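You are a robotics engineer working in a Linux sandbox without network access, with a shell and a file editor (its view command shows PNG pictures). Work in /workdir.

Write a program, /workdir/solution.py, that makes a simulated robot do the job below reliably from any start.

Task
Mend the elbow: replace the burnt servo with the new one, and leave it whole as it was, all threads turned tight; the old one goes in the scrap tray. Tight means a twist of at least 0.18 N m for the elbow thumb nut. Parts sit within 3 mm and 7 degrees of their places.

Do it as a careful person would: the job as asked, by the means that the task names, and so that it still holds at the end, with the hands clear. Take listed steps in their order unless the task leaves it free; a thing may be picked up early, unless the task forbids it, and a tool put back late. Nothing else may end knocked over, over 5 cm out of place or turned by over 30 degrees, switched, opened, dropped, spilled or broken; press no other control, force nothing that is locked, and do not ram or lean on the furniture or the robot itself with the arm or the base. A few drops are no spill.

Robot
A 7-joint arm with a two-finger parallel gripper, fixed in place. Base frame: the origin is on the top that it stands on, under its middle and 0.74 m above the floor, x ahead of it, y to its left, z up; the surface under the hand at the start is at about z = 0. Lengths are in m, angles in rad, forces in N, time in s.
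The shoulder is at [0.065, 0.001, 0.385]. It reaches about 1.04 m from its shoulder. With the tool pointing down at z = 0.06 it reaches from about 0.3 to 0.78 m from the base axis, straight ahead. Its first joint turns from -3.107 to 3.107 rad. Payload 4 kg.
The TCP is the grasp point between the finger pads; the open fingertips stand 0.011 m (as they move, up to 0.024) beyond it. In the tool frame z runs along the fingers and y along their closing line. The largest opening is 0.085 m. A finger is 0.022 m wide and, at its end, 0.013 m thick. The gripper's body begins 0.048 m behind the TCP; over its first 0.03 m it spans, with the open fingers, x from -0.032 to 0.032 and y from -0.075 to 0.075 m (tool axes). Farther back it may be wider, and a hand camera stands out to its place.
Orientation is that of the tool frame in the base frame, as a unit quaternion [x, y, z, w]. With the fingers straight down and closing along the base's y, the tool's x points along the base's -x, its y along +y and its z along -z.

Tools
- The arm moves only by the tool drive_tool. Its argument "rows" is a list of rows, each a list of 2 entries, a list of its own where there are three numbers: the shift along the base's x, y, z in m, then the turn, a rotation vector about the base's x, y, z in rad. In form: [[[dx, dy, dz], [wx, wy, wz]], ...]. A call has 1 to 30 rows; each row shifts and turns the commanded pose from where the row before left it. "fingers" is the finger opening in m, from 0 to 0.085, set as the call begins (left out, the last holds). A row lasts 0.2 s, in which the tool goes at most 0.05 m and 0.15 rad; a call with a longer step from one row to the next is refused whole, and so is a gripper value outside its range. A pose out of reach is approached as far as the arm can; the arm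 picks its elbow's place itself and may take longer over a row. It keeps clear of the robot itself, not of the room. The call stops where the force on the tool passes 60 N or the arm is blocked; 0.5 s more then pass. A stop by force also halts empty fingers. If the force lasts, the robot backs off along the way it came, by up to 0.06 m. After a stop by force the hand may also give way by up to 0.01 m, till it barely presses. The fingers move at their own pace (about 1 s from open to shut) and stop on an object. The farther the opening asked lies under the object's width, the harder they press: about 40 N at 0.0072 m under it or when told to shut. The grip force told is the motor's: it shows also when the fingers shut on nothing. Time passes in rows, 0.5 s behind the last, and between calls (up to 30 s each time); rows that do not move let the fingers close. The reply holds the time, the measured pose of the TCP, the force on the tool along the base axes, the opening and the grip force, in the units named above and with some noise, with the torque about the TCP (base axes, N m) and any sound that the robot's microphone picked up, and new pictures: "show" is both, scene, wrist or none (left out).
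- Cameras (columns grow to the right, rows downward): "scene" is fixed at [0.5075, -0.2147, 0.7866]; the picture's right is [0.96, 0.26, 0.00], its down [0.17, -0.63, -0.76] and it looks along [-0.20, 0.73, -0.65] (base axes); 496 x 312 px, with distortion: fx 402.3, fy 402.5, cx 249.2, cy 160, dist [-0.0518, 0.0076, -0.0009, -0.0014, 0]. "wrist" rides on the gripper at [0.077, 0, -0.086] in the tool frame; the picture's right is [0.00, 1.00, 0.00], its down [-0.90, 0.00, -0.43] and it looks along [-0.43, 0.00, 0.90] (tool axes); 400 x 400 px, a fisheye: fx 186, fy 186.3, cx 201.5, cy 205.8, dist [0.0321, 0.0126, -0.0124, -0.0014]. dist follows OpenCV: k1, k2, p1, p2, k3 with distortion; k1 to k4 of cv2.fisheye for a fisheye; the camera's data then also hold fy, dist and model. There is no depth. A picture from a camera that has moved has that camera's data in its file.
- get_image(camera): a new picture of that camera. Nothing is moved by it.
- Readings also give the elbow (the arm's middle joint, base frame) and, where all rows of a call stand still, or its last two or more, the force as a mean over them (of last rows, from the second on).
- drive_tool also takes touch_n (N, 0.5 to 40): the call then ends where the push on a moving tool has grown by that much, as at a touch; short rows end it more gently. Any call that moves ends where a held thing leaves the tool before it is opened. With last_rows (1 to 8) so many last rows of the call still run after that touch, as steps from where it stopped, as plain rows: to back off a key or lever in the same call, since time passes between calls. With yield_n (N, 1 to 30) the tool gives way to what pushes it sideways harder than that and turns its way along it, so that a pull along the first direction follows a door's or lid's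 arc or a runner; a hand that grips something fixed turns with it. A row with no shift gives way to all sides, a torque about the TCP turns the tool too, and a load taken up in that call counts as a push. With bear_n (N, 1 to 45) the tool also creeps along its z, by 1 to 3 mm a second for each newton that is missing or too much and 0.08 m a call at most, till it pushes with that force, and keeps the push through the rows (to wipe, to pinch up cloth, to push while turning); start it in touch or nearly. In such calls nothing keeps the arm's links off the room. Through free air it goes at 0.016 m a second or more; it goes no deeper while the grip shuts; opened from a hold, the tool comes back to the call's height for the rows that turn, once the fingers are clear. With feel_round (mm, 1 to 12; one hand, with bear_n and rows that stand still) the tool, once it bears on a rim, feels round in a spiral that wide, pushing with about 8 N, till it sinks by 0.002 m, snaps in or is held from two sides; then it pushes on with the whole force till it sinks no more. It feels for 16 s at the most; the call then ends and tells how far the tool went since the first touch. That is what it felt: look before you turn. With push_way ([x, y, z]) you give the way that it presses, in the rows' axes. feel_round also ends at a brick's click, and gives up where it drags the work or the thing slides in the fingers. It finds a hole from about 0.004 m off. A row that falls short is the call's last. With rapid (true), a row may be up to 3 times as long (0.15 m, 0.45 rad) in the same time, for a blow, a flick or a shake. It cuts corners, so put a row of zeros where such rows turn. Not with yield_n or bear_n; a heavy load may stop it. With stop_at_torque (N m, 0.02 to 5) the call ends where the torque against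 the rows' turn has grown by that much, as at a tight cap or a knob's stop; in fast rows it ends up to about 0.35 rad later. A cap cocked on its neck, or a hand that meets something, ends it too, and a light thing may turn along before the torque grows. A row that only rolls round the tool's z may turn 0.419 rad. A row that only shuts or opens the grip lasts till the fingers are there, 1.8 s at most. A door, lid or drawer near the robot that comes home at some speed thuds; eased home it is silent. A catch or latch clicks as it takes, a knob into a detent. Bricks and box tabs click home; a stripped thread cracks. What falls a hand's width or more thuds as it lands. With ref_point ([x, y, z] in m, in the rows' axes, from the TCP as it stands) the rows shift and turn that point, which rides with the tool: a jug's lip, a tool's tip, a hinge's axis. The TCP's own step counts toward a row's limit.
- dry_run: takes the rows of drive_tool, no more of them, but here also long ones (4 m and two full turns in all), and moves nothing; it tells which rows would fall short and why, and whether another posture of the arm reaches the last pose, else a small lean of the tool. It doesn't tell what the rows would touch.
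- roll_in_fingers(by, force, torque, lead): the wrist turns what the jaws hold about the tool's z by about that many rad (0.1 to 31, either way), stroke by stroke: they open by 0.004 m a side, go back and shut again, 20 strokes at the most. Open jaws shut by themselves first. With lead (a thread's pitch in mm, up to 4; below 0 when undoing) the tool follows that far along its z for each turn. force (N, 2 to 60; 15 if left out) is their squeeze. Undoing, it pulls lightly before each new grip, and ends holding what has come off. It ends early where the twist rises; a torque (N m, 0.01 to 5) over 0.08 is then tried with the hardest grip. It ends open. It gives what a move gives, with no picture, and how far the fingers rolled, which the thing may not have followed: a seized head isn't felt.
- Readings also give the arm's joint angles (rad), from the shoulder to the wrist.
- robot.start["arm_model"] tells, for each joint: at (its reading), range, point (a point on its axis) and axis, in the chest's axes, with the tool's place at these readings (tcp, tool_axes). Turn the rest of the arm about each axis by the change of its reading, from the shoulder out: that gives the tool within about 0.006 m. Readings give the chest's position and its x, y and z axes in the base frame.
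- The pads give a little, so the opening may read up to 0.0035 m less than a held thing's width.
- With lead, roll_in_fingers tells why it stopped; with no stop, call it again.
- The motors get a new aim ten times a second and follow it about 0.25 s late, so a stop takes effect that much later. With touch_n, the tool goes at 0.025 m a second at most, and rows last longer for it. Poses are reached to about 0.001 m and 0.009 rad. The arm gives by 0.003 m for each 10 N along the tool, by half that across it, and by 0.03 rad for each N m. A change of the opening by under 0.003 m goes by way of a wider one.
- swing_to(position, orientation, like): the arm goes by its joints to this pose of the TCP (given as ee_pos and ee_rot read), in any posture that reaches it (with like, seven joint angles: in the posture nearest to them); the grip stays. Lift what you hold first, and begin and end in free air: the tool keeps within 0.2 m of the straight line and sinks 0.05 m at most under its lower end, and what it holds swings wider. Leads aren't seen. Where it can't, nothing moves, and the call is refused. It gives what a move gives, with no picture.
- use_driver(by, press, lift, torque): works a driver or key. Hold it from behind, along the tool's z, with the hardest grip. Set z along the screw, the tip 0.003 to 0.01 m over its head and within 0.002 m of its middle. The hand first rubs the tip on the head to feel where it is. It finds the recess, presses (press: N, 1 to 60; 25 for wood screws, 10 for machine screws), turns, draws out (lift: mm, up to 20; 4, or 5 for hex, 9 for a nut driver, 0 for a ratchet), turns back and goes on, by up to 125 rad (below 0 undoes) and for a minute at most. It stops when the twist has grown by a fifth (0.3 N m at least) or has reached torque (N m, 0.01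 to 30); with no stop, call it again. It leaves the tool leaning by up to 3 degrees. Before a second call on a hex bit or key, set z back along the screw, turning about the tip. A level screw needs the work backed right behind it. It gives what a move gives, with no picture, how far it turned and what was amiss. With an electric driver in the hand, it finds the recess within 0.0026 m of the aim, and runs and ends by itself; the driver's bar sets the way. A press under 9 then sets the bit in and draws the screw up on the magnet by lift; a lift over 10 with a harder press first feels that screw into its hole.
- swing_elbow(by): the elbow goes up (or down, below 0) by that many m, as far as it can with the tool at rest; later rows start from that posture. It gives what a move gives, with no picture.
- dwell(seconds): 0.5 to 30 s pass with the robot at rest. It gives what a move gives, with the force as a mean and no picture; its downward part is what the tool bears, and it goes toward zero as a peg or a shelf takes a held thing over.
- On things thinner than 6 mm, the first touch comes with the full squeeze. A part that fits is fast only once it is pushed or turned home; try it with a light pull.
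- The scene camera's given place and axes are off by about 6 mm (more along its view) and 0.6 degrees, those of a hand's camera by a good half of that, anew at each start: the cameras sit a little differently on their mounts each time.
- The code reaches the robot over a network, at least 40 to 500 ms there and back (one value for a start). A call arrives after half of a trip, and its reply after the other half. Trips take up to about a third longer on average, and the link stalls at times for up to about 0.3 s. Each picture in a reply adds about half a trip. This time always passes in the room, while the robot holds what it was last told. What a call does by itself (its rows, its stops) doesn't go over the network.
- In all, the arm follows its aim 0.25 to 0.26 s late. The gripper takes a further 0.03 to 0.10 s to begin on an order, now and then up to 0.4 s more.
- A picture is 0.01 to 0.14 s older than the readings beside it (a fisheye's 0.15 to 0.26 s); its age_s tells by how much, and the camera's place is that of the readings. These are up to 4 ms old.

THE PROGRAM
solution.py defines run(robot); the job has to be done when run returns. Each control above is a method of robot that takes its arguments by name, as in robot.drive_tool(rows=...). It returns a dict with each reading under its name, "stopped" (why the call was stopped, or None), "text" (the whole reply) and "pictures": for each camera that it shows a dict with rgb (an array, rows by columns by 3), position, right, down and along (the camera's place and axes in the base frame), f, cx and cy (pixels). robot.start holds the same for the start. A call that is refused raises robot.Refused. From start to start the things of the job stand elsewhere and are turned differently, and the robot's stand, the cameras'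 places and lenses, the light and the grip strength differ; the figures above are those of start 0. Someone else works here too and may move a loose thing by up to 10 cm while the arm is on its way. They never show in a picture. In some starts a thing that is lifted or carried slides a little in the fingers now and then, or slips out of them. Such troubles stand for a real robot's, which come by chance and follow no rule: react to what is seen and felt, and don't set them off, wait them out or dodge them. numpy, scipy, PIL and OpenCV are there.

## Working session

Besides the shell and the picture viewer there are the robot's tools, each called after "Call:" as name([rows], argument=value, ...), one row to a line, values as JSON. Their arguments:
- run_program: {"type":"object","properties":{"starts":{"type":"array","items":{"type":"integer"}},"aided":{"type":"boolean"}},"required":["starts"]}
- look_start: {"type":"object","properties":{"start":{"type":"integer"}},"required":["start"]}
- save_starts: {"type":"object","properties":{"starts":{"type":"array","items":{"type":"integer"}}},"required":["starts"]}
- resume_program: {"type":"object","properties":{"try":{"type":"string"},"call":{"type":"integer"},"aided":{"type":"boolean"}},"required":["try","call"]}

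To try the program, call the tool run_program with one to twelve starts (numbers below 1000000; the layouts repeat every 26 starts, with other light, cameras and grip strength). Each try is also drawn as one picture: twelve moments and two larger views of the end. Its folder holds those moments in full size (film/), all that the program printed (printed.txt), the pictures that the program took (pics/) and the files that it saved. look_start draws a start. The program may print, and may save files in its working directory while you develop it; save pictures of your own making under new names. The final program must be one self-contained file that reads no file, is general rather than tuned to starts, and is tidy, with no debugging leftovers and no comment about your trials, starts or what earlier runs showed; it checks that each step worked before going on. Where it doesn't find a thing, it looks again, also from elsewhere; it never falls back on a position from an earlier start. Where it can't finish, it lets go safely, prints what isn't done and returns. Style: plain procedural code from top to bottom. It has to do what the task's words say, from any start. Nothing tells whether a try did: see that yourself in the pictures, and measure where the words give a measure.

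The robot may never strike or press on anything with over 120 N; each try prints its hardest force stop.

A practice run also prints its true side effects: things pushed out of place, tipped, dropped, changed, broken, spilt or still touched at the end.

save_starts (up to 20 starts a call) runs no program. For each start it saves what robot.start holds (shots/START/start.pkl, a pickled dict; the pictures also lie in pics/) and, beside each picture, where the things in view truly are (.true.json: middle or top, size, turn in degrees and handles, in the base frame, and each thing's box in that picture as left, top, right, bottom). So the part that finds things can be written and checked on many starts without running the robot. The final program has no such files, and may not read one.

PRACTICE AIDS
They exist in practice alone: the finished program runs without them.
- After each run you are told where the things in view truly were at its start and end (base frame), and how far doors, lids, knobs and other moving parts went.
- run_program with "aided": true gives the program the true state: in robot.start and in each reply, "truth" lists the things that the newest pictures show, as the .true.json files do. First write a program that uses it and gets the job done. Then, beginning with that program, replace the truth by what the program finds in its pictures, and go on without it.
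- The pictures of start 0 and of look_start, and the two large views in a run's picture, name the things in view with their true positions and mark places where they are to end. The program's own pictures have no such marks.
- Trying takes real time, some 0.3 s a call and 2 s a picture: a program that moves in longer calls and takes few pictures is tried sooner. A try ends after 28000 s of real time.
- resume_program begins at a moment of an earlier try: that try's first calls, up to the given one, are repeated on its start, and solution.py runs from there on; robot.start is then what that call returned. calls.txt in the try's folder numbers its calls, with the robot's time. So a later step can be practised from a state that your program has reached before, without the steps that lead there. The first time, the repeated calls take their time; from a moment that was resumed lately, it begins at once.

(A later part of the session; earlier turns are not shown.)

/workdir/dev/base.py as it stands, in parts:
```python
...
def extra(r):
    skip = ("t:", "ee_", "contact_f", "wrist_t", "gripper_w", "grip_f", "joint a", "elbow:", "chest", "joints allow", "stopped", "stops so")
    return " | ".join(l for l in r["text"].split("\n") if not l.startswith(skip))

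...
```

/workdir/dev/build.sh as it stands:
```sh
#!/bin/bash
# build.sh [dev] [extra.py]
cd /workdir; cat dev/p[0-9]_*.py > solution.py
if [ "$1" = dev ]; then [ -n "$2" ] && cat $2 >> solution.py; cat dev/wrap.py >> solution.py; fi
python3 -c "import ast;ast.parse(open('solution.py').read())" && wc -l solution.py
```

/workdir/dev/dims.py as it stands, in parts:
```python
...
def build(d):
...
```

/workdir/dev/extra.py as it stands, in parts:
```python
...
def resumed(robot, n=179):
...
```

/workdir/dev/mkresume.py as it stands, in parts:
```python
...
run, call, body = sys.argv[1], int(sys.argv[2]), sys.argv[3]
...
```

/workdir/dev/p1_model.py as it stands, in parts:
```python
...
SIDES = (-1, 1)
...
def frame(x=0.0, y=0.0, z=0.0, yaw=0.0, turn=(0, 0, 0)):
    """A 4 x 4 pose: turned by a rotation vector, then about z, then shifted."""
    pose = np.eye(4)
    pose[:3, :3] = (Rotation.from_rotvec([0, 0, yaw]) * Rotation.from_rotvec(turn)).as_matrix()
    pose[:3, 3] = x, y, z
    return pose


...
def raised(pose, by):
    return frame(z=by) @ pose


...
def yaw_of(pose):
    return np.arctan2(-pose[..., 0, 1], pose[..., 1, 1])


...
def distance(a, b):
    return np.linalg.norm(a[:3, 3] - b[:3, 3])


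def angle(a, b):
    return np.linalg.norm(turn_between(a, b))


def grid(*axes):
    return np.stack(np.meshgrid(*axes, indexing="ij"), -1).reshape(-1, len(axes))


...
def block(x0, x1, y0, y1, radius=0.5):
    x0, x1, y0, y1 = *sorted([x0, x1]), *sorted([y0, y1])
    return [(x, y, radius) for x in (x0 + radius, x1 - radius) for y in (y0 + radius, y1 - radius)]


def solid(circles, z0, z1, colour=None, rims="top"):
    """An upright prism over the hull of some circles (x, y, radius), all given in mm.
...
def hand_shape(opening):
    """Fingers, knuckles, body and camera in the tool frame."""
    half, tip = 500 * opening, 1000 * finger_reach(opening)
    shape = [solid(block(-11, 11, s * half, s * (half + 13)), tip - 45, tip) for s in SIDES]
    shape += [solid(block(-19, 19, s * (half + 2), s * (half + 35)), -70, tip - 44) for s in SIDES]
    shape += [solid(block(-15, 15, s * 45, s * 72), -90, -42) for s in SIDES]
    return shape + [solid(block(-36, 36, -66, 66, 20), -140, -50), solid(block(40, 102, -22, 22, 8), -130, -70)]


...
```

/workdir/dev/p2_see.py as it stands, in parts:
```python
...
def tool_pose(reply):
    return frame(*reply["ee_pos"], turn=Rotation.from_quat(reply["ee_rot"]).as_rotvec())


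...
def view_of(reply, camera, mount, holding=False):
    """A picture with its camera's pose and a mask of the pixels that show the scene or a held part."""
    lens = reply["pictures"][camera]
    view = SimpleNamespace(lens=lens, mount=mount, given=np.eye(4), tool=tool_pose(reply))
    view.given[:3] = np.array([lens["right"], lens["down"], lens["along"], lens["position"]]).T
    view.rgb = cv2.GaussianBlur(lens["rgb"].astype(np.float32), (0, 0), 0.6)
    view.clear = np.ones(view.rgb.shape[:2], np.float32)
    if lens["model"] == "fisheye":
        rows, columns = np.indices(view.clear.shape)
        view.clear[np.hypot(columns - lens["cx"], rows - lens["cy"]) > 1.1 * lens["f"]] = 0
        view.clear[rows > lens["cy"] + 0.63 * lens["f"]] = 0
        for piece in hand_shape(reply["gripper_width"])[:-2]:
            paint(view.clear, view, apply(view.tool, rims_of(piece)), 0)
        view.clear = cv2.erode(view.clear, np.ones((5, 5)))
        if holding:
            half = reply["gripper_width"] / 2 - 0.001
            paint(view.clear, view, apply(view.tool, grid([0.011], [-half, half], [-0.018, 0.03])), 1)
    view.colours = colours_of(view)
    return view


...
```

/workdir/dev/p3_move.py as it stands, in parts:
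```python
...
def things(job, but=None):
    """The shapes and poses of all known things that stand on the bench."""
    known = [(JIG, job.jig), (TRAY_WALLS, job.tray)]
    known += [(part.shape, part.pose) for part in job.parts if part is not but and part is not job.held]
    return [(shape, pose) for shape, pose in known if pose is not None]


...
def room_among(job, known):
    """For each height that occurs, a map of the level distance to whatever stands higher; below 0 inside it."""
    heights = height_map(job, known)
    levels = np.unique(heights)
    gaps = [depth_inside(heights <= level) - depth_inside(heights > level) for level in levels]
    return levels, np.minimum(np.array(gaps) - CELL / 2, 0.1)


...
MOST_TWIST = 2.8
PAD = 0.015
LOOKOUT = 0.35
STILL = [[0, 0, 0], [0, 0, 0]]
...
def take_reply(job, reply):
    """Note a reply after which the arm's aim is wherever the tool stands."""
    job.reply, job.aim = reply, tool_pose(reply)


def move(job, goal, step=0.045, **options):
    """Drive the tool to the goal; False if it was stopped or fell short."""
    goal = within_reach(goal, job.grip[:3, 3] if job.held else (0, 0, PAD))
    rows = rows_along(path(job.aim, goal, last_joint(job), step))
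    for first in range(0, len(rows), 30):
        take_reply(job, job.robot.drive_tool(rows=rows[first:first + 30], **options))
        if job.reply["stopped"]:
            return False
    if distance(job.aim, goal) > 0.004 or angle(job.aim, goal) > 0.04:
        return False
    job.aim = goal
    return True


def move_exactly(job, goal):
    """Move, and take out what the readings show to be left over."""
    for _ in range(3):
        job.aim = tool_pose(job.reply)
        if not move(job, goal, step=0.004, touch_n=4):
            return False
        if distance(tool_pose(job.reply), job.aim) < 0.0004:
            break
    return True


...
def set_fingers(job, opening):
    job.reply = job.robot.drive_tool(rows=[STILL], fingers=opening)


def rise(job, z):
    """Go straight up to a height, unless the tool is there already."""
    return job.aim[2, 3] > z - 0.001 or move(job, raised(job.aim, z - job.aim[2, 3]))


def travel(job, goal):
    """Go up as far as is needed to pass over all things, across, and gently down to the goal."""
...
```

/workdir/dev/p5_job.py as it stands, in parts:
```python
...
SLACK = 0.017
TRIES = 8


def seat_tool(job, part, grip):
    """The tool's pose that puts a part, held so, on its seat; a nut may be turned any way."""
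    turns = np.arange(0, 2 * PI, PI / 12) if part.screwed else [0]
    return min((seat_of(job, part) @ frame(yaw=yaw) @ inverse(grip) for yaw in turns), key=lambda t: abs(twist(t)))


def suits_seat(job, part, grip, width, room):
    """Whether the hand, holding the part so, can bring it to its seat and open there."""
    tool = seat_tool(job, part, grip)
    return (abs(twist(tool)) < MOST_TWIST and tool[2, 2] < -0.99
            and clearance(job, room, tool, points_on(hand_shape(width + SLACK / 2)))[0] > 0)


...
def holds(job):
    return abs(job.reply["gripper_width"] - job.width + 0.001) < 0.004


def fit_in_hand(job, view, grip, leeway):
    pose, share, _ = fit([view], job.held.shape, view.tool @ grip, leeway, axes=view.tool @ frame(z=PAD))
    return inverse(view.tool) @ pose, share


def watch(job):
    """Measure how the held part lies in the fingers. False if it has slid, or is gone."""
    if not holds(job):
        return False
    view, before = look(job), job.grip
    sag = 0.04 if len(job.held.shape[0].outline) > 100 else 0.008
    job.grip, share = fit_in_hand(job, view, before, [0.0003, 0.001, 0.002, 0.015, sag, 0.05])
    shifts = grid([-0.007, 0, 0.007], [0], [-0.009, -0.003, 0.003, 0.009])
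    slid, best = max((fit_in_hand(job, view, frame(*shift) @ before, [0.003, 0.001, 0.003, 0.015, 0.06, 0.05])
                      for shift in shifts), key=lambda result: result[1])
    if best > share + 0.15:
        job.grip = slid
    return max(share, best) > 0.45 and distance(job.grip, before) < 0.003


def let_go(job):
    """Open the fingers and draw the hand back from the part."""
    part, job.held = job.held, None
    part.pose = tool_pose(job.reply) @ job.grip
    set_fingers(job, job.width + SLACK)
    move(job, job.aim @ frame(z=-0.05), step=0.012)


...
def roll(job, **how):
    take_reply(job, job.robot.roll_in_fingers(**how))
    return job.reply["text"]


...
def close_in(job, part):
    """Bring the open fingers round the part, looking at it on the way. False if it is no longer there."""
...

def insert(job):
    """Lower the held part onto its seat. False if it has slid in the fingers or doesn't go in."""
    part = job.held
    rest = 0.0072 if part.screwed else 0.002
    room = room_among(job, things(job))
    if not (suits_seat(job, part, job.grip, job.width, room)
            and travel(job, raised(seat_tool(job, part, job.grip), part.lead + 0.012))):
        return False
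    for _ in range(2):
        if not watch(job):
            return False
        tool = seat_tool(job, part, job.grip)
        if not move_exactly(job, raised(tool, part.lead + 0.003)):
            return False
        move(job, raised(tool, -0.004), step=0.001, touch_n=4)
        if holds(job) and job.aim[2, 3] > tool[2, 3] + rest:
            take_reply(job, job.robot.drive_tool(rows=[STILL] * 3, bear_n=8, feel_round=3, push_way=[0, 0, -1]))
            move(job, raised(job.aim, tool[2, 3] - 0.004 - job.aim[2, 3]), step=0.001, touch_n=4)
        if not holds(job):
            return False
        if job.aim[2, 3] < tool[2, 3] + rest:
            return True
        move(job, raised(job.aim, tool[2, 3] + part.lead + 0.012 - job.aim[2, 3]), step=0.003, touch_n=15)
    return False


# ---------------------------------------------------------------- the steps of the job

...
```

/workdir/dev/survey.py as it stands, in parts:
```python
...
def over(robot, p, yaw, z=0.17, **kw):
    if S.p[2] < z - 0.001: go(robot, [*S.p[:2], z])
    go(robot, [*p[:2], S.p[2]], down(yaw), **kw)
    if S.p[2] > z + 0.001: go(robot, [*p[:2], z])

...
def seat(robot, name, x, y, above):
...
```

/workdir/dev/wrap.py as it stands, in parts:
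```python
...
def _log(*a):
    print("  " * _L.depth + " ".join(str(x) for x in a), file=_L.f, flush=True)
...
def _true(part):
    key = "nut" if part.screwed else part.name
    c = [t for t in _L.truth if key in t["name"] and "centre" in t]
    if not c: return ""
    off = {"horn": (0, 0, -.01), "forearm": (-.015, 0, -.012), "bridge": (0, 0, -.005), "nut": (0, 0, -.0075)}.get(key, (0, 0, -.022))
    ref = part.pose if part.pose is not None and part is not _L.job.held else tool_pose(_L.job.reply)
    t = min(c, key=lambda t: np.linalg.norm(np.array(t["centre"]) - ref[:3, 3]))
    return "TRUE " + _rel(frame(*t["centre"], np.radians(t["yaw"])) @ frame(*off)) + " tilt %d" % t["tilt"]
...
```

View /workdir/pics/t.png

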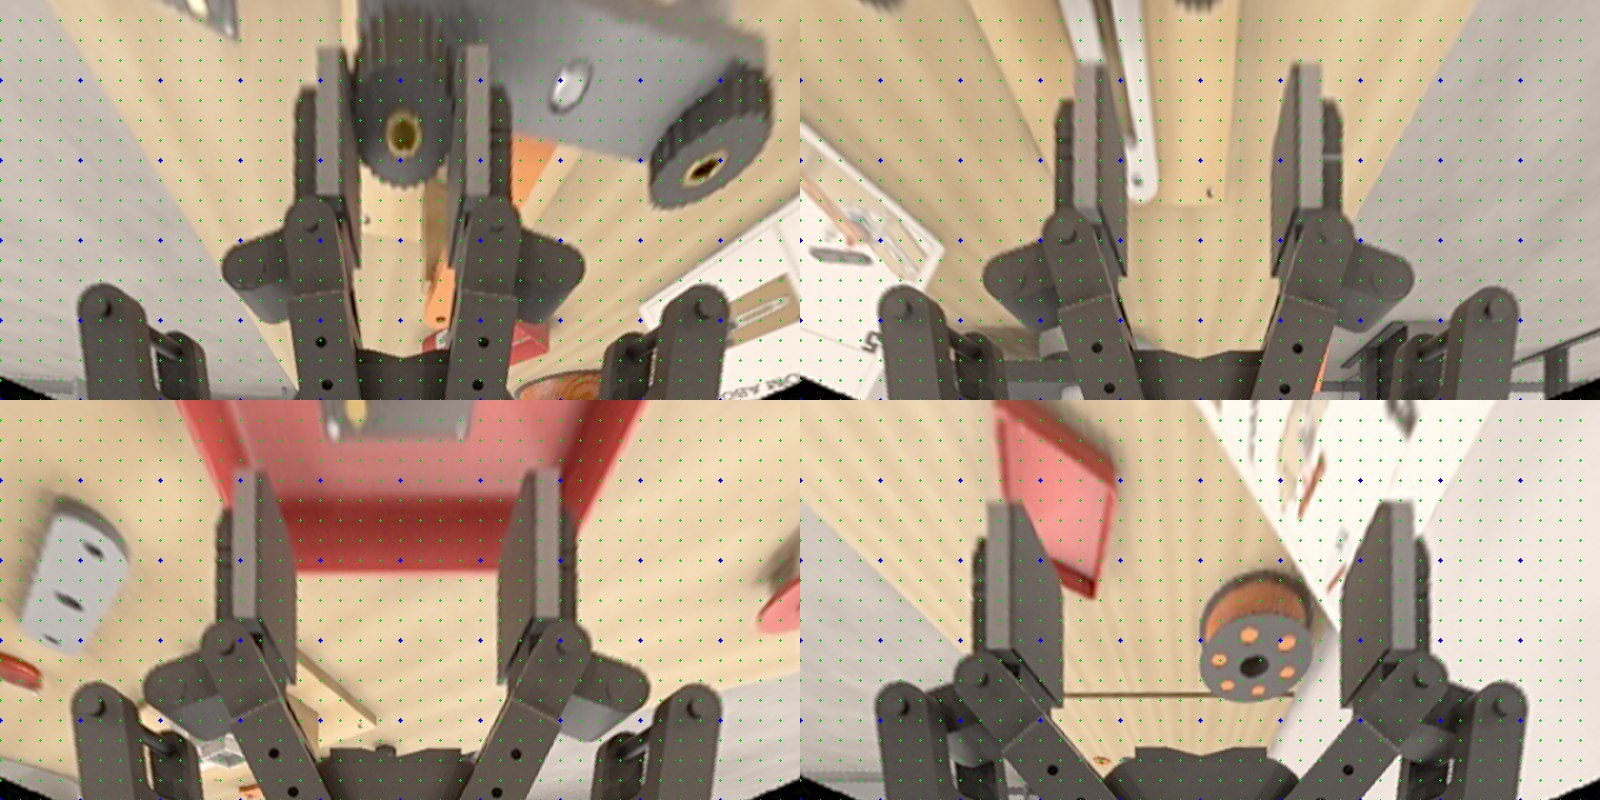

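```bash
cd /workdir && python3 - <<'E'
import re
def sub(f, a, b):
    s=open(f).read(); assert s.count(a)==1, (f, a, s.count(a)); open(f,'w').write(s.replace(a,b))
sub('dev/p1_model.py', """    shape += [solid(block(-15, 15, s * 45, s * 72), -90, -42) for s in SIDES]
    return shape + [solid(block(-36, 36, -66, 66, 20), -140, -50), solid(block(40, 102, -22, 22, 8), -130, -70)]
""", """    shape += [solid(block(-15, 15, s * 45, s * 75), -90, -34) for s in SIDES]
    shape += [solid(block(-8, 8, s * (half + 13), s * (half + 42)), -50, tip - 31) for s in SIDES]
    return shape + [solid(block(-36, 36, -66, 66, 20), -140, -50), solid(block(40, 102, -22, 22, 8), -130, -70)]
""")
sub('dev/p2_see.py', 'hand_shape(reply["gripper_width"])[:-2]', 'hand_shape(reply["gripper_width"])[:6]')
sub('dev/p3_move.py', """    job.aim = goal
    return True


def move_exactly(job, goal):
    \"\"\"Move, and take out what the readings show to be left over.\"\"\"
    for _ in range(3):
        job.aim = tool_pose(job.reply)
        if not move(job, goal, step=0.004, touch_n=4):
            return False
        if distance(tool_pose(job.reply), job.aim) < 0.0004:
            break
    return True
""", """    job.aim = frame(*TRUST_IN_READING * (job.aim[:3, 3] - goal[:3, 3])) @ goal
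    return True
""")
sub('dev/p3_move.py', "PAD = 0.015\n", "TRUST_IN_READING = 0.4\nPAD = 0.015\n")
s=open('dev/p5_job.py').read()
i=s.index("def insert(job):"); j=s.index("# ---------------------------------------------------------------- the steps")
s=s[:i]+'''def insert(job):
    """Lower the held part onto its seat. False if it has slid in the fingers or doesn't go in."""
    part = job.held
    rest = 0.0078 if part.screwed else 0.002
    if not (suits_seat(job, part, job.grip, job.width, room_among(job, things(job)))
            and travel(job, raised(seat_tool(job, part, job.grip), part.lead + 0.012))):
        return False
    for nudge in NUDGES:
        if not watch(job):
            return False
        tool = seat_tool(job, part, job.grip) @ frame(*nudge)
        for height in (0.007, 0.003):
            move(job, raised(tool, part.lead + height), step=0.003, touch_n=4)
        for force in (4, 8):
            move(job, raised(tool, -0.005), step=0.001, touch_n=force)
        if not holds(job):
            return False
        if job.aim[2, 3] < tool[2, 3] + rest:
            return True
        move(job, raised(job.aim, tool[2, 3] + part.lead + 0.012 - job.aim[2, 3]), step=0.003, touch_n=15)
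    return False


'''+s[j:]
s=s.replace("TRIES = 8\n","TRIES = 8\nNUDGES = [(0, 0), (0.0012, 0), (-0.0012, 0), (0, 0.0012), (0, -0.0012)]\n")
a=s.index("    shifts = grid([-0.007"); b=s.index("def let_go")
s=s[:a]+'''    slides = [frame(*shift) for shift in grid([-0.007, 0, 0.007], [0], [-0.009, -0.003, 0.003, 0.009])]
    slides += [frame(z=0.02, turn=(0, pitch, 0)) @ frame(z=-0.02) for pitch in (-0.4, -0.25, -0.1, 0.1, 0.25, 0.4)]
    slid, best = max((fit_in_hand(job, view, slide @ before, [0.003, 0.001, 0.003, 0.015, 0.06, 0.05])
                      for slide in slides), key=lambda result: result[1])
    if best > share + 0.15:
        job.grip = slid
    return max(share, best) > 0.45 and distance(job.grip, before) < 0.003 and angle(job.grip, before) < 0.1


'''+s[b:]
open('dev/p5_job.py','w').write(s)
E
cat > dev/x2.py <<'E'
def run(robot):
    job = resumed(robot)
    for part, limits in zip(job.parts[:2], ((), (0.45, 0.6, 0.8, 1.1, 1.5))):
        close_in(job, part)
        set_fingers(job, 0); set_fingers(job, 0)
        def state(tag):
            r = job.robot.drive_tool(rows=[STILL] * 4, show="wrist")
            _log(tag, "hand yaw %.1f" % np.degrees(yaw_of(tool_pose(r))), r["wrist_torque"], _true(part))
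        state("T0")
        if not limits:
            for k in range(14):
                job.robot.drive_tool(rows=[[[0, 0, 0], [0, 0, -0.004]]] * 3)
                state("TIGHTEN")
            for k in range(30):
                job.robot.drive_tool(rows=[[[0, 0, 0], [0, 0, 0.004]]] * 3)
                state("UNDO")
        for t in limits:
            _log("LIMIT", t, roll(job, by=3, force=15, torque=t, lead=1)[-300:].replace("\n", " | "))
            state("AFTER")
        take_reply(job, job.robot.drive_tool(rows=[STILL], fingers=0.045))
        rise(job, 0.2)
E
python3 dev/mkresume.py 014_start6 388 dev/x2.py && dev/build.sh dev dev/extra.py
```

```text
1251 solution.py
```

Call:
resume_program(try="014_start6", call=388, aided=true)

```text
start 6: the program ran to its end; ended at 1267 s after 118 calls; force stops 0; side effects: none; picture: runs/017_start6/film.png
truly, at the start (base frame, m): new servo middle [0.501, -0.275, 0.022], turned 76.0 degrees; forearm link middle [0.535, -0.146, 0.083], turned 0.0 degrees; bearing bridge middle [0.47, -0.146, 0.089], turned 0.0 degrees; elbow thumb nut middle [0.47, -0.196, 0.102], turned 0.0 degrees; elbow thumb nut middle [0.47, -0.096, 0.102], turned 0.0 degrees; burnt servo middle [0.459, -0.146, 0.044], turned 0.0 degrees; scrap top [0.758, -0.041, 0.004], turned -31.0 degrees; elbow leaflet middle [0.452, 0.191, 0.133], turned 4.0 degrees
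truly, at the end (base frame, m): new servo middle [0.459, -0.146, 0.044], turned 0.0 degrees; servo horn middle [0.424, -0.243, 0.014], turned -142.0 degrees; forearm link middle [0.53, -0.129, 0.067], turned -13.0 degrees; bearing bridge middle [0.54, -0.023, 0.005], turned 94.0 degrees; elbow thumb nut middle [0.585, -0.279, 0.008], turned -179.0 degrees; elbow thumb nut middle [0.464, 0.045, 0.008], turned 90.0 degrees; burnt servo middle [0.753, -0.039, 0.026], turned 149.0 degrees; scrap top [0.758, -0.041, 0.004], turned -31.0 degrees; elbow leaflet middle [0.452, 0.191, 0.133], turned 4.0 degrees; scrap tray middle [0.758, -0.041, 0.018], turned -31.0 degrees
calls 506 cpu 4
```

```bash
cd /workdir; grep -E 'T0|TIGHTEN|UNDO|LIMIT|AFTER|roll|Error' runs/017_start6/log.txt | cut -c1-400; grep roll runs/014_start6/log.txt | cut -c1-420
```

```text
T0 hand yaw -179.8 [0.03, 0.0, 0.02] TRUE (115.2 -133.5 0.2 y-179.1 t0.1) tilt 0
TIGHTEN hand yaw 179.7 [0.01, -0.01, -0.01] TRUE (115.2 -133.5 0.2 y-179.1 t0.1) tilt 0
TIGHTEN hand yaw 178.7 [0.03, 0.01, 0.02] TRUE (115.2 -133.5 0.2 y-179.1 t0.1) tilt 0
TIGHTEN hand yaw 178.2 [0.01, 0.06, 0.0] TRUE (115.2 -133.5 0.2 y-179.1 t0.1) tilt 0
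TIGHTEN hand yaw 177.3 [0.0, 0.0, -0.03] TRUE (115.2 -133.5 0.2 y-179.1 t0.1) tilt 0
TIGHTEN hand yaw 176.7 [0.0, 0.0, 0.02] TRUE (115.2 -133.5 0.2 y-179.1 t0.1) tilt 0
TIGHTEN hand yaw 176.2 [0.01, 0.04, 0.01] TRUE (115.2 -133.5 0.2 y-179.1 t0.1) tilt 0
TIGHTEN hand yaw 175.2 [-0.01, 0.01, -0.02] TRUE (115.2 -133.5 0.2 y-179.1 t0.1) tilt 0
TIGHTEN hand yaw 174.7 [0.01, 0.0, 0.01] TRUE (115.2 -133.5 0.2 y-179.1 t0.1) tilt 0
TIGHTEN hand yaw 174.2 [0.05, 0.04, -0.04] TRUE (115.2 -133.5 0.2 y-179.1 t0.1) tilt 0
TIGHTEN hand yaw 173.2 [-0.01, 0.02, 0.03] TRUE (115.2 -133.5 0.2 y-179.1 t0.1) tilt 0
TIGHTEN hand yaw 172.7 [0.0, 0.01, 0.01] TRUE (115.2 -133.5 0.2 y-179.1 t0.1) tilt 0
TIGHTEN hand yaw 171.6 [-0.05, -0.02, -0.02] TRUE (115.2 -133.5 0.2 y-179.1 t0.1) tilt 0
TIGHTEN hand yaw 171.2 [0.03, 0.01, 0.0] TRUE (115.2 -133.5 0.2 y-179.1 t0.1) tilt 0
TIGHTEN hand yaw 170.7 [-0.02, 0.0, 0.03] TRUE (115.2 -133.5 0.2 y-179.1 t0.1) tilt 0
UNDO hand yaw 171.2 [-0.02, 0.04, -0.02] TRUE (115.2 -133.5 0.2 y-179.1 t0.1) tilt 0
UNDO hand yaw 171.7 [0.0, 0.0, -0.02] TRUE (115.2 -133.5 0.2 y-179.1 t0.1) tilt 0
UNDO hand yaw 172.7 [0.0, -0.03, 0.0] TRUE (115.2 -133.5 0.2 y-179.1 t0.1) tilt 0
UNDO hand yaw 173.2 [0.01, 0.01, -0.02] TRUE (115.2 -133.5 0.2 y-179.1 t0.1) tilt 0
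UNDO hand yaw 173.7 [0.0, 0.0, -0.03] TRUE (115.2 -133.5 0.2 y-179.1 t0.1) tilt 0
UNDO hand yaw 174.7 [0.0, 0.0, 0.02] TRUE (115.2 -133.5 0.2 y-179.1 t0.1) tilt 0
UNDO hand yaw 175.2 [0.01, 0.01, 0.0] TRUE (115.2 -133.5 0.2 y-179.1 t0.1) tilt 0
UNDO hand yaw 175.6 [0.0, 0.01, 0.02] TRUE (115.2 -133.5 0.2 y-179.1 t0.1) tilt 0
UNDO hand yaw 176.7 [0.0, -0.03, 0.0] TRUE (115.2 -133.5 0.2 y-179.1 t0.1) tilt 0
UNDO hand yaw 177.3 [-0.02, 0.01, -0.01] TRUE (115.2 -133.5 0.2 y-179.1 t0.1) tilt 0
UNDO hand yaw 178.2 [0.0, 0.0, -0.01] TRUE (115.2 -133.5 0.2 y-179.1 t0.1) tilt 0
UNDO hand yaw 178.7 [-0.02, 0.02, 0.02] TRUE (115.2 -133.5 0.2 y-179.1 t0.1) tilt 0
UNDO hand yaw 179.2 [-0.04, 0.0, 0.0] TRUE (115.2 -133.5 0.2 y-179.1 t0.1) tilt 0
UNDO hand yaw -179.8 [-0.02, 0.01, 0.0] TRUE (115.2 -133.5 0.2 y-179.1 t0.1) tilt 0
UNDO hand yaw -179.3 [-0.02, -0.02, 0.0] TRUE (115.2 -133.5 0.2 y-179.1 t0.1) tilt 0
UNDO hand yaw -178.9 [0.0, 0.02, 0.03] TRUE (115.2 -133.5 0.2 y-179.1 t0.1) tilt 0
UNDO hand yaw -177.8 [0.02, 0.01, 0.0] TRUE (115.2 -133.5 0.2 y-179.1 t0.1) tilt 0
UNDO hand yaw -177.3 [0.01, -0.05, 0.02] TRUE (115.2 -133.5 0.2 y-179.1 t0.1) tilt 0
UNDO hand yaw -176.3 [-0.01, 0.02, 0.02] TRUE (115.2 -133.5 0.2 y-179.1 t0.1) tilt 0
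UNDO hand yaw -175.8 [0.03, 0.0, -0.03] TRUE (115.2 -133.5 0.2 y-179.1 t0.1) tilt 0
UNDO hand yaw -175.3 [0.01, 0.01, 0.01] TRUE (115.2 -133.5 0.2 y-179.1 t0.1) tilt 0
UNDO hand yaw -174.3 [0.0, 0.03, -0.01] TRUE (115.2 -133.5 0.2 y-179.1 t0.1) tilt 0
UNDO hand yaw -173.8 [-0.01, 0.01, -0.02] TRUE (115.2 -133.5 0.2 y-179.1 t0.1) tilt 0
UNDO hand yaw -173.2 [-0.02, -0.01, -0.02] TRUE (115.2 -133.5 0.2 y-179.1 t0.1) tilt 0
UNDO hand yaw -172.2 [0.01, -0.01, 0.03] TRUE (115.2 -133.5 0.2 y-179.1 t0.1) tilt 0
UNDO hand yaw -171.7 [0.0, 0.02, 0.0] TRUE (115.2 -133.5 0.2 y-179.1 t0.1) tilt 0
UNDO hand yaw -171.2 [0.0, 0.02, 0.02] TRUE (115.2 -133.5 0.2 y-179.1 t0.1) tilt 0
UNDO hand yaw -170.2 [-0.03, 0.0, 0.01] TRUE (115.2 -133.5 0.2 y-179.1 t0.1) tilt 0
UNDO hand yaw -169.7 [0.02, 0.02, -0.02] TRUE (115.2 -133.5 0.2 y-179.1 t0.1) tilt 0
UNDO hand yaw -168.6 [0.04, 0.01, -0.01] TRUE (115.2 -133.5 0.2 y-179.1 t0.1) tilt 0
T0 hand yaw -162.2 [-0.02, 0.01, 0.01] TRUE (-5.3 190.7 0.6 y89.9 t0.1) tilt 0
#496 t1249 roll_ 0 {'by': 3, 'force': 15, 'torque': 0.45, 'lead': 1} (1.8 49.7 242.9 y-162.3 t0.3) F [-0.1, -0.5, 0.7] w0.0 q7 0.45 el 0.76 STOP the jaws are shut, and hold nothing mean force: [0.26, 0.14, 0.0] | fingers rolled: 0.0 | strokes: 0
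LIMIT 0.45 0.0 | grip_force: 32.4 | joint angles: [-0.349, 0.473, -0.164, 1.827, 0.098, 0.853, 0.449] | elbow: [0.2398, -0.0718, 0.7595] | chest position: [0.0001, 0.0001, 0.3848] | chest axes: [[1.0, 0.0, 0.0], [0.0, 1.0, 0.0], [0.0, 0.0, 1.0]] | fingers rolled: 0.0 | strokes: 0 | stopped: the jaws are shut, and hold nothing
AFTER hand yaw -162.2 [-0.02, -0.01, 0.0] TRUE (-5.3 190.7 0.6 y89.9 t0.1) tilt 0
#498 t1253 roll_ 0 {'by': 3, 'force': 15, 'torque': 0.6, 'lead': 1} (1.8 49.8 242.9 y-162.3 t0.3) F [-0.5, -0.5, -0.4] w0.0 q7 0.45 el 0.76 STOP the jaws are shut, and hold nothing mean force: [-0.03, -0.18, -0.03] | fingers rolled: 0.0 | strokes: 0
LIMIT 0.6 0.0 | grip_force: 32.0 | joint angles: [-0.349, 0.473, -0.164, 1.827, 0.098, 0.853, 0.449] | elbow: [0.2398, -0.0718, 0.7595] | chest position: [0.0001, 0.0001, 0.3848] | chest axes: [[1.0, 0.0, 0.0], [0.0, 1.0, 0.0], [0.0, 0.0, 1.0]] | fingers rolled: 0.0 | strokes: 0 | stopped: the jaws are shut, and hold nothing
AFTER hand yaw -162.2 [-0.01, -0.01, -0.01] TRUE (-5.3 190.7 0.6 y89.9 t0.1) tilt 0
#500 t1256 roll_ 0 {'by': 3, 'force': 15, 'torque': 0.8, 'lead': 1} (1.8 49.7 242.9 y-162.3 t0.3) F [-0.4, 0.0, -0.6] w0.0 q7 0.45 el 0.76 STOP the jaws are shut, and hold nothing mean force: [0.15, -0.04, -0.06] | fingers rolled: 0.0 | strokes: 0
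LIMIT 0.8 0.0 | grip_force: 32.0 | joint angles: [-0.349, 0.473, -0.164, 1.827, 0.098, 0.853, 0.449] | elbow: [0.2398, -0.0718, 0.7595] | chest position: [0.0001, 0.0001, 0.3848] | chest axes: [[1.0, 0.0, 0.0], [0.0, 1.0, 0.0], [0.0, 0.0, 1.0]] | fingers rolled: 0.0 | strokes: 0 | stopped: the jaws are shut, and hold nothing
AFTER hand yaw -162.2 [0.02, -0.02, 0.0] TRUE (-5.3 190.7 0.6 y89.9 t0.1) tilt 0
#502 t1260 roll_ 0 {'by': 3, 'force': 15, 'torque': 1.1, 'lead': 1} (1.8 49.7 242.9 y-162.3 t0.3) F [0.6, -0.3, 0.7] w0.0 q7 0.45 el 0.76 STOP the jaws are shut, and hold nothing mean force: [-0.14, 0.17, -0.18] | fingers rolled: 0.0 | strokes: 0
LIMIT 1.1 0.0 | grip_force: 32.1 | joint angles: [-0.349, 0.473, -0.164, 1.827, 0.098, 0.853, 0.449] | elbow: [0.2398, -0.0718, 0.7595] | chest position: [0.0001, 0.0001, 0.3848] | chest axes: [[1.0, 0.0, 0.0], [0.0, 1.0, 0.0], [0.0, 0.0, 1.0]] | fingers rolled: 0.0 | strokes: 0 | stopped: the jaws are shut, and hold nothing
AFTER hand yaw -162.2 [-0.01, 0.0, 0.01] TRUE (-5.3 190.7 0.6 y89.9 t0.1) tilt 0
#504 t1264 roll_ 0 {'by': 3, 'force': 15, 'torque': 1.5, 'lead': 1} (1.8 49.8 242.9 y-162.3 t0.3) F [-1.1, -0.6, 0.6] w0.0 q7 0.45 el 0.76 STOP the jaws are shut, and hold nothing mean force: [-0.36, 0.27, -0.13] | fingers rolled: 0.0 | strokes: 0
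LIMIT 1.5 0.0 | grip_force: 32.2 | joint angles: [-0.349, 0.473, -0.164, 1.827, 0.098, 0.853, 0.449] | elbow: [0.2398, -0.0718, 0.7595] | chest position: [0.0001, 0.0001, 0.3848] | chest axes: [[1.0, 0.0, 0.0], [0.0, 1.0, 0.0], [0.0, 0.0, 1.0]] | fingers rolled: 0.0 | strokes: 0 | stopped: the jaws are shut, and hold nothing
AFTER hand yaw -162.2 [0.01, -0.02, 0.04] TRUE (-5.3 190.7 0.6 y89.9 t0.1) tilt 0
    #28 t130 roll_ 0 {'by': -31, 'force': 25, 'torque': 0.6, 'lead': -1} (1.0 -50.4 123.9 y9.7 t0.3) F [-0.5, -0.2, -0.6] w41.2 q7 2.93 el 0.62  mean force: [0.01, -0.03, -0.07] | fingers rolled: -15.882 | strokes: 6
    #29 t201 roll_ 0 {'by': -31, 'force': 25, 'torque': 0.6, 'lead': -1} (0.9 -50.1 127.1 y-0.4 t0.6) F [-0.8, -0.1, 0.3] w41.2 q7 2.79 el 0.64  mean force: [-0.01, 0.08, 0.07] | fingers rolled: -12.392 | strokes: 5
    #30 t253 roll_ 0 {'by': -31, 'force': 25, 'torque': 0.6, 'lead': -1} (0.5 -50.9 133.3 y9.7 t0.3) F [0.0, -0.6, 0.0] w27.5 q7 2.96 el 0.64 STOP it has come off its thread and is still held fingers rolled: -9.599 | strokes: 4
    #49 t363 roll_ 0 {'by': -31, 'force': 25, 'torque': 0.6, 'lead': -1} (0.3 49.8 123.8 y19.7 t0.7) F [-0.1, 0.0, -0.8] w41.3 q7 2.80 el 0.64  mean force: [-0.09, -0.04, 0.16] | fingers rolled: -16.057 | strokes: 6
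    #50 t435 roll_ 0 {'by': -31, 'force': 25, 'torque': 0.6, 'lead': -1} (0.3 49.6 125.8 y20.2 t0.7) F [-0.7, 0.7, 0.6] w41.3 q7 2.83 el 0.64  mean force: [0.09, 0.12, 0.33] | fingers rolled: -12.566 | strokes: 5
    #51 t487 roll_ 0 {'by': -31, 'force': 25, 'torque': 0.6, 'lead': -1} (0.9 49.3 133.1 y20.2 t1.0) F [-0.3, -0.2, -0.5] w27.5 q7 2.85 el 0.65 STOP it has come off its thread and is still held fingers rolled: -9.425 | strokes: 4
  #359 t1104 roll_ 0 {'by': 31, 'force': 15, 'torque': 0.3, 'lead': 1} (0.2 -50.2 124.8 y-59.8 t0.8) F [0.5, 0.1, -0.2] w40.9 q7 -2.87 el 0.63  mean force: [-0.02, 0.13, -0.09] | fingers rolled: 16.232 | strokes: 6
  #360 t1177 roll_ 0 {'by': 31, 'force': 15, 'torque': 0.3, 'lead': 1} (0.4 -50.7 123.4 y-60.3 t0.2) F [0.8, -0.2, -0.3] w40.9 q7 -2.88 el 0.63  mean force: [-0.43, -0.05, 0.07] | fingers rolled: 15.708 | strokes: 6
  #361 t1216 roll_ 0 {'by': 31, 'force': 15, 'torque': 0.3, 'lead': 1} (0.7 -50.4 122.5 y5.6 t0.4) F [-0.5, 0.3, -0.4] w40.9 q7 -1.89 el 0.66 STOP the twist at the wrist rose to the torque asked for mean force: [-0.06, -0.07, -0.02] | fingers rolled: 5.603 | strokes: 4
  #383 t1314 roll_ 0 {'by': 31, 'force': 15, 'torque': 0.3, 'lead': 1} (0.9 49.9 124.8 y-44.7 t1.0) F [-0.6, 0.9, 0.5] w41.6 q7 -2.79 el 0.65  mean force: [-0.01, -0.12, 0.1] | fingers rolled: 16.232 | strokes: 6
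  #384 t1386 roll_ 0 {'by': 31, 'force': 15, 'torque': 0.3, 'lead': 1} (0.4 50.2 122.0 y-45.6 t0.1) F [0.0, -0.5, 0.2] w41.2 q7 -2.79 el 0.65  mean force: [0.06, 0.08, -0.11] | fingers rolled: 15.708 | strokes: 6
  #385 t1426 roll_ 0 {'by': 31, 'force': 15, 'torque': 0.3, 'lead': 1} (0.6 49.6 121.3 y18.0 t0.6) F [-0.3, 0.3, -0.3] w40.9 q7 -1.86 el 0.67 STOP the twist at the wrist rose to the torque asked for mean force: [-0.02, 0.21, 0.01] | fingers rolled: 5.603 | strokes: 4
```

```bash
cd /workdir && dev/build.sh dev
```

```text
1216 solution.py
```

Call:
run_program(starts=[0,18,14,24,15,16], aided=true)

```text
start 0: the program ran to its end; ended at 1459 s after 421 calls; force stops 0; side effects: none; picture: runs/018_start0/film.png
truly, at the start (base frame, m): new servo middle [0.124, 0.261, 0.022], turned -131.0 degrees; forearm link middle [0.34, 0.416, 0.083], turned 45.0 degrees; bearing bridge middle [0.294, 0.371, 0.089], turned 45.0 degrees; elbow thumb nut middle [0.33, 0.335, 0.102], turned 45.0 degrees; elbow thumb nut middle [0.259, 0.406, 0.102], turned 45.0 degrees; burnt servo middle [0.286, 0.363, 0.044], turned 45.0 degrees; scrap top [0.461, 0.684, 0.004], turned 80.0 degrees; elbow leaflet middle [0.045, 0.446, 0.133], turned 58.0 degrees
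truly, at the end (base frame, m): new servo middle [0.286, 0.363, 0.044], turned 45.0 degrees; forearm link middle [0.34, 0.417, 0.083], turned 45.0 degrees; bearing bridge middle [0.295, 0.371, 0.089], turned 45.0 degrees; elbow thumb nut middle [0.33, 0.335, 0.102], turned -158.0 degrees; elbow thumb nut middle [0.259, 0.406, 0.102], turned 170.0 degrees; burnt servo middle [0.458, 0.683, 0.026], turned -99.0 degrees; scrap top [0.461, 0.684, 0.004], turned 80.0 degrees; elbow leaflet middle [0.045, 0.446, 0.133], turned 58.0 degrees; scrap tray middle [0.461, 0.684, 0.018], turned 80.0 degrees
Done: the new servo is in, both nuts are tight, and the burnt servo is in the tray.
calls 421 cpu 81

start 18: the program ran to its end; ended at 1405 s after 332 calls; force stops 0; side effects: none; picture: runs/018_start18/film.png
truly, at the start (base frame, m): new servo middle [0.595, 0.016, 0.022], turned -37.0 degrees; servo horn middle [0.78, -0.004, 0.069], turned 180.0 degrees; forearm link middle [0.715, -0.004, 0.083], turned 180.0 degrees; bearing bridge middle [0.78, -0.004, 0.089], turned 180.0 degrees; elbow thumb nut middle [0.78, 0.046, 0.102], turned 180.0 degrees; elbow thumb nut middle [0.78, -0.054, 0.102], turned 180.0 degrees; burnt servo middle [0.791, -0.004, 0.044], turned 180.0 degrees; scrap top [0.456, -0.081, 0.004], turned -158.0 degrees; output flange middle [0.34, 0.066, 0.029], turned -167.0 degrees
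truly, at the end (base frame, m): new servo middle [0.791, -0.004, 0.044], turned 180.0 degrees; servo horn middle [0.78, -0.004, 0.069], turned 180.0 degrees; forearm link middle [0.715, -0.004, 0.083], turned 180.0 degrees; bearing bridge middle [0.78, -0.004, 0.089], turned -180.0 degrees; elbow thumb nut middle [0.78, 0.046, 0.102], turned 140.0 degrees; elbow thumb nut middle [0.78, -0.054, 0.102], turned -161.0 degrees; burnt servo middle [0.454, -0.081, 0.026], turned -160.0 degrees; scrap top [0.456, -0.081, 0.004], turned -158.0 degrees; elbow leaflet middle [0.687, -0.344, 0.133], turned 169.0 degrees; scrap tray middle [0.456, -0.081, 0.018], turned -158.0 degrees
Done: the new servo is in, both nuts are tight, and the burnt servo is in the tray.
calls 332 cpu 61

start 14: the program ran to its end; ended at 1283 s after 292 calls; force stops 0; side effects: none; picture: runs/018_start14/film.png
truly, at the start (base frame, m): new servo middle [0.735, 0.12, 0.022], turned -76.0 degrees; forearm link middle [0.715, -0.004, 0.083], turned 180.0 degrees; bearing bridge middle [0.78, -0.004, 0.089], turned 180.0 degrees; elbow thumb nut middle [0.78, 0.046, 0.102], turned 180.0 degrees; elbow thumb nut middle [0.78, -0.054, 0.102], turned 180.0 degrees; burnt servo middle [0.791, -0.004, 0.044], turned 180.0 degrees; scrap top [0.464, -0.112, 0.004], turned 172.0 degrees; orange filament spool middle [0.32, -0.374, 0.033], turned -163.0 degrees; scrap tray middle [0.464, -0.112, 0.018], turned 172.0 degrees; elbow leaflet middle [0.806, -0.299, 0.133], turned 167.0 degrees
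truly, at the end (base frame, m): new servo middle [0.791, -0.004, 0.044], turned 180.0 degrees; forearm link middle [0.715, -0.005, 0.083], turned 180.0 degrees; bearing bridge middle [0.78, -0.005, 0.089], turned -180.0 degrees; elbow thumb nut middle [0.78, 0.046, 0.102], turned 159.0 degrees; elbow thumb nut middle [0.78, -0.054, 0.102], turned 160.0 degrees; burnt servo middle [0.465, -0.113, 0.026], turned 168.0 degrees; scrap top [0.464, -0.112, 0.004], turned 172.0 degrees; elbow leaflet middle [0.806, -0.299, 0.133], turned 167.0 degrees; scrap tray middle [0.464, -0.112, 0.018], turned 172.0 degrees
Done: the new servo is in, both nuts are tight, and the burnt servo is in the tray.
calls 292 cpu 53

start 24: the program ran to its end; ended at 1485 s after 423 calls; force stops 0; side effects: none; picture: runs/018_start24/film.png
truly, at the start (base frame, m): new servo middle [0.187, -0.194, 0.022], turned -16.0 degrees; servo horn middle [0.054, -0.47, 0.069], turned -90.0 degrees; forearm link middle [0.054, -0.535, 0.083], turned -90.0 degrees; bearing bridge middle [0.054, -0.47, 0.089], turned -90.0 degrees; elbow thumb nut middle [0.004, -0.47, 0.102], turned -90.0 degrees; elbow thumb nut middle [0.104, -0.47, 0.102], turned -90.0 degrees; burnt servo middle [0.054, -0.459, 0.044], turned -90.0 degrees; scrap top [0.134, -0.693, 0.004], turned -90.0 degrees; elbow leaflet middle [0.332, -0.56, 0.133], turned -82.0 degrees
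truly, at the end (base frame, m): new servo middle [0.054, -0.459, 0.044], turned -90.0 degrees; forearm link middle [0.054, -0.535, 0.083], turned -91.0 degrees; bearing bridge middle [0.054, -0.47, 0.089], turned -90.0 degrees; elbow thumb nut middle [0.004, -0.47, 0.102], turned 64.0 degrees; elbow thumb nut middle [0.104, -0.47, 0.102], turned 50.0 degrees; burnt servo middle [0.134, -0.691, 0.026], turned 89.0 degrees; scrap top [0.134, -0.693, 0.004], turned -90.0 degrees; elbow leaflet middle [0.332, -0.56, 0.133], turned -82.0 degrees; scrap tray middle [0.134, -0.693, 0.018], turned -90.0 degrees
Done: the new servo is in, both nuts are tight, and the burnt servo is in the tray.
calls 423 cpu 84

start 15: the program ran to its end; ended at 1328 s after 283 calls; force stops 0; side effects: none; picture: runs/018_start15/film.png
truly, at the start (base frame, m): new servo middle [0.035, -0.258, 0.022], turned -22.0 degrees; forearm link middle [0.485, -0.246, 0.083], turned 0.0 degrees; bearing bridge middle [0.42, -0.246, 0.089], turned 0.0 degrees; elbow thumb nut middle [0.42, -0.296, 0.102], turned 0.0 degrees; elbow thumb nut middle [0.42, -0.196, 0.102], turned 0.0 degrees; burnt servo middle [0.409, -0.246, 0.044], turned 0.0 degrees; scrap top [0.785, -0.149, 0.004], turned 16.0 degrees
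truly, at the end (base frame, m): new servo middle [0.409, -0.245, 0.044], turned 0.0 degrees; forearm link middle [0.485, -0.246, 0.083], turned 0.0 degrees; bearing bridge middle [0.421, -0.246, 0.089], turned 0.0 degrees; elbow thumb nut middle [0.42, -0.296, 0.102], turned -74.0 degrees; elbow thumb nut middle [0.42, -0.196, 0.102], turned 129.0 degrees; burnt servo middle [0.782, -0.148, 0.026], turned 16.0 degrees; scrap top [0.785, -0.149, 0.004], turned 16.0 degrees; elbow leaflet middle [0.397, 0.064, 0.133], turned -1.0 degrees; scrap tray middle [0.785, -0.149, 0.018], turned 16.0 degrees
Done: the new servo is in, both nuts are tight, and the burnt servo is in the tray.
calls 283 cpu 57

start 16: the program ran to its end; ended at 1245 s after 282 calls; force stops 0; side effects: none; picture: runs/018_start16/film.png
truly, at the start (base frame, m): new servo middle [0.244, 0.388, 0.022], turned -54.0 degrees; forearm link middle [0.411, 0.346, 0.083], turned 45.0 degrees; bearing bridge middle [0.365, 0.3, 0.089], turned 45.0 degrees; elbow thumb nut middle [0.4, 0.264, 0.102], turned 45.0 degrees; elbow thumb nut middle [0.33, 0.335, 0.102], turned 45.0 degrees; burnt servo middle [0.357, 0.292, 0.044], turned 45.0 degrees; scrap top [0.538, 0.549, 0.004], turned 53.0 degrees; elbow leaflet middle [0.096, 0.533, 0.133], turned 53.0 degrees
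truly, at the end (base frame, m): new servo middle [0.357, 0.293, 0.044], turned 45.0 degrees; forearm link middle [0.411, 0.346, 0.083], turned 45.0 degrees; bearing bridge middle [0.365, 0.301, 0.089], turned 45.0 degrees; elbow thumb nut middle [0.4, 0.264, 0.102], turned 159.0 degrees; elbow thumb nut middle [0.33, 0.335, 0.102], turned -167.0 degrees; burnt servo middle [0.537, 0.552, 0.026], turned 53.0 degrees; scrap top [0.538, 0.549, 0.004], turned 53.0 degrees; elbow leaflet middle [0.096, 0.533, 0.133], turned 53.0 degrees; scrap tray middle [0.538, 0.549, 0.018], turned 53.0 degrees
Done: the new servo is in, both nuts are tight, and the burnt servo is in the tray.
calls 282 cpu 57
```

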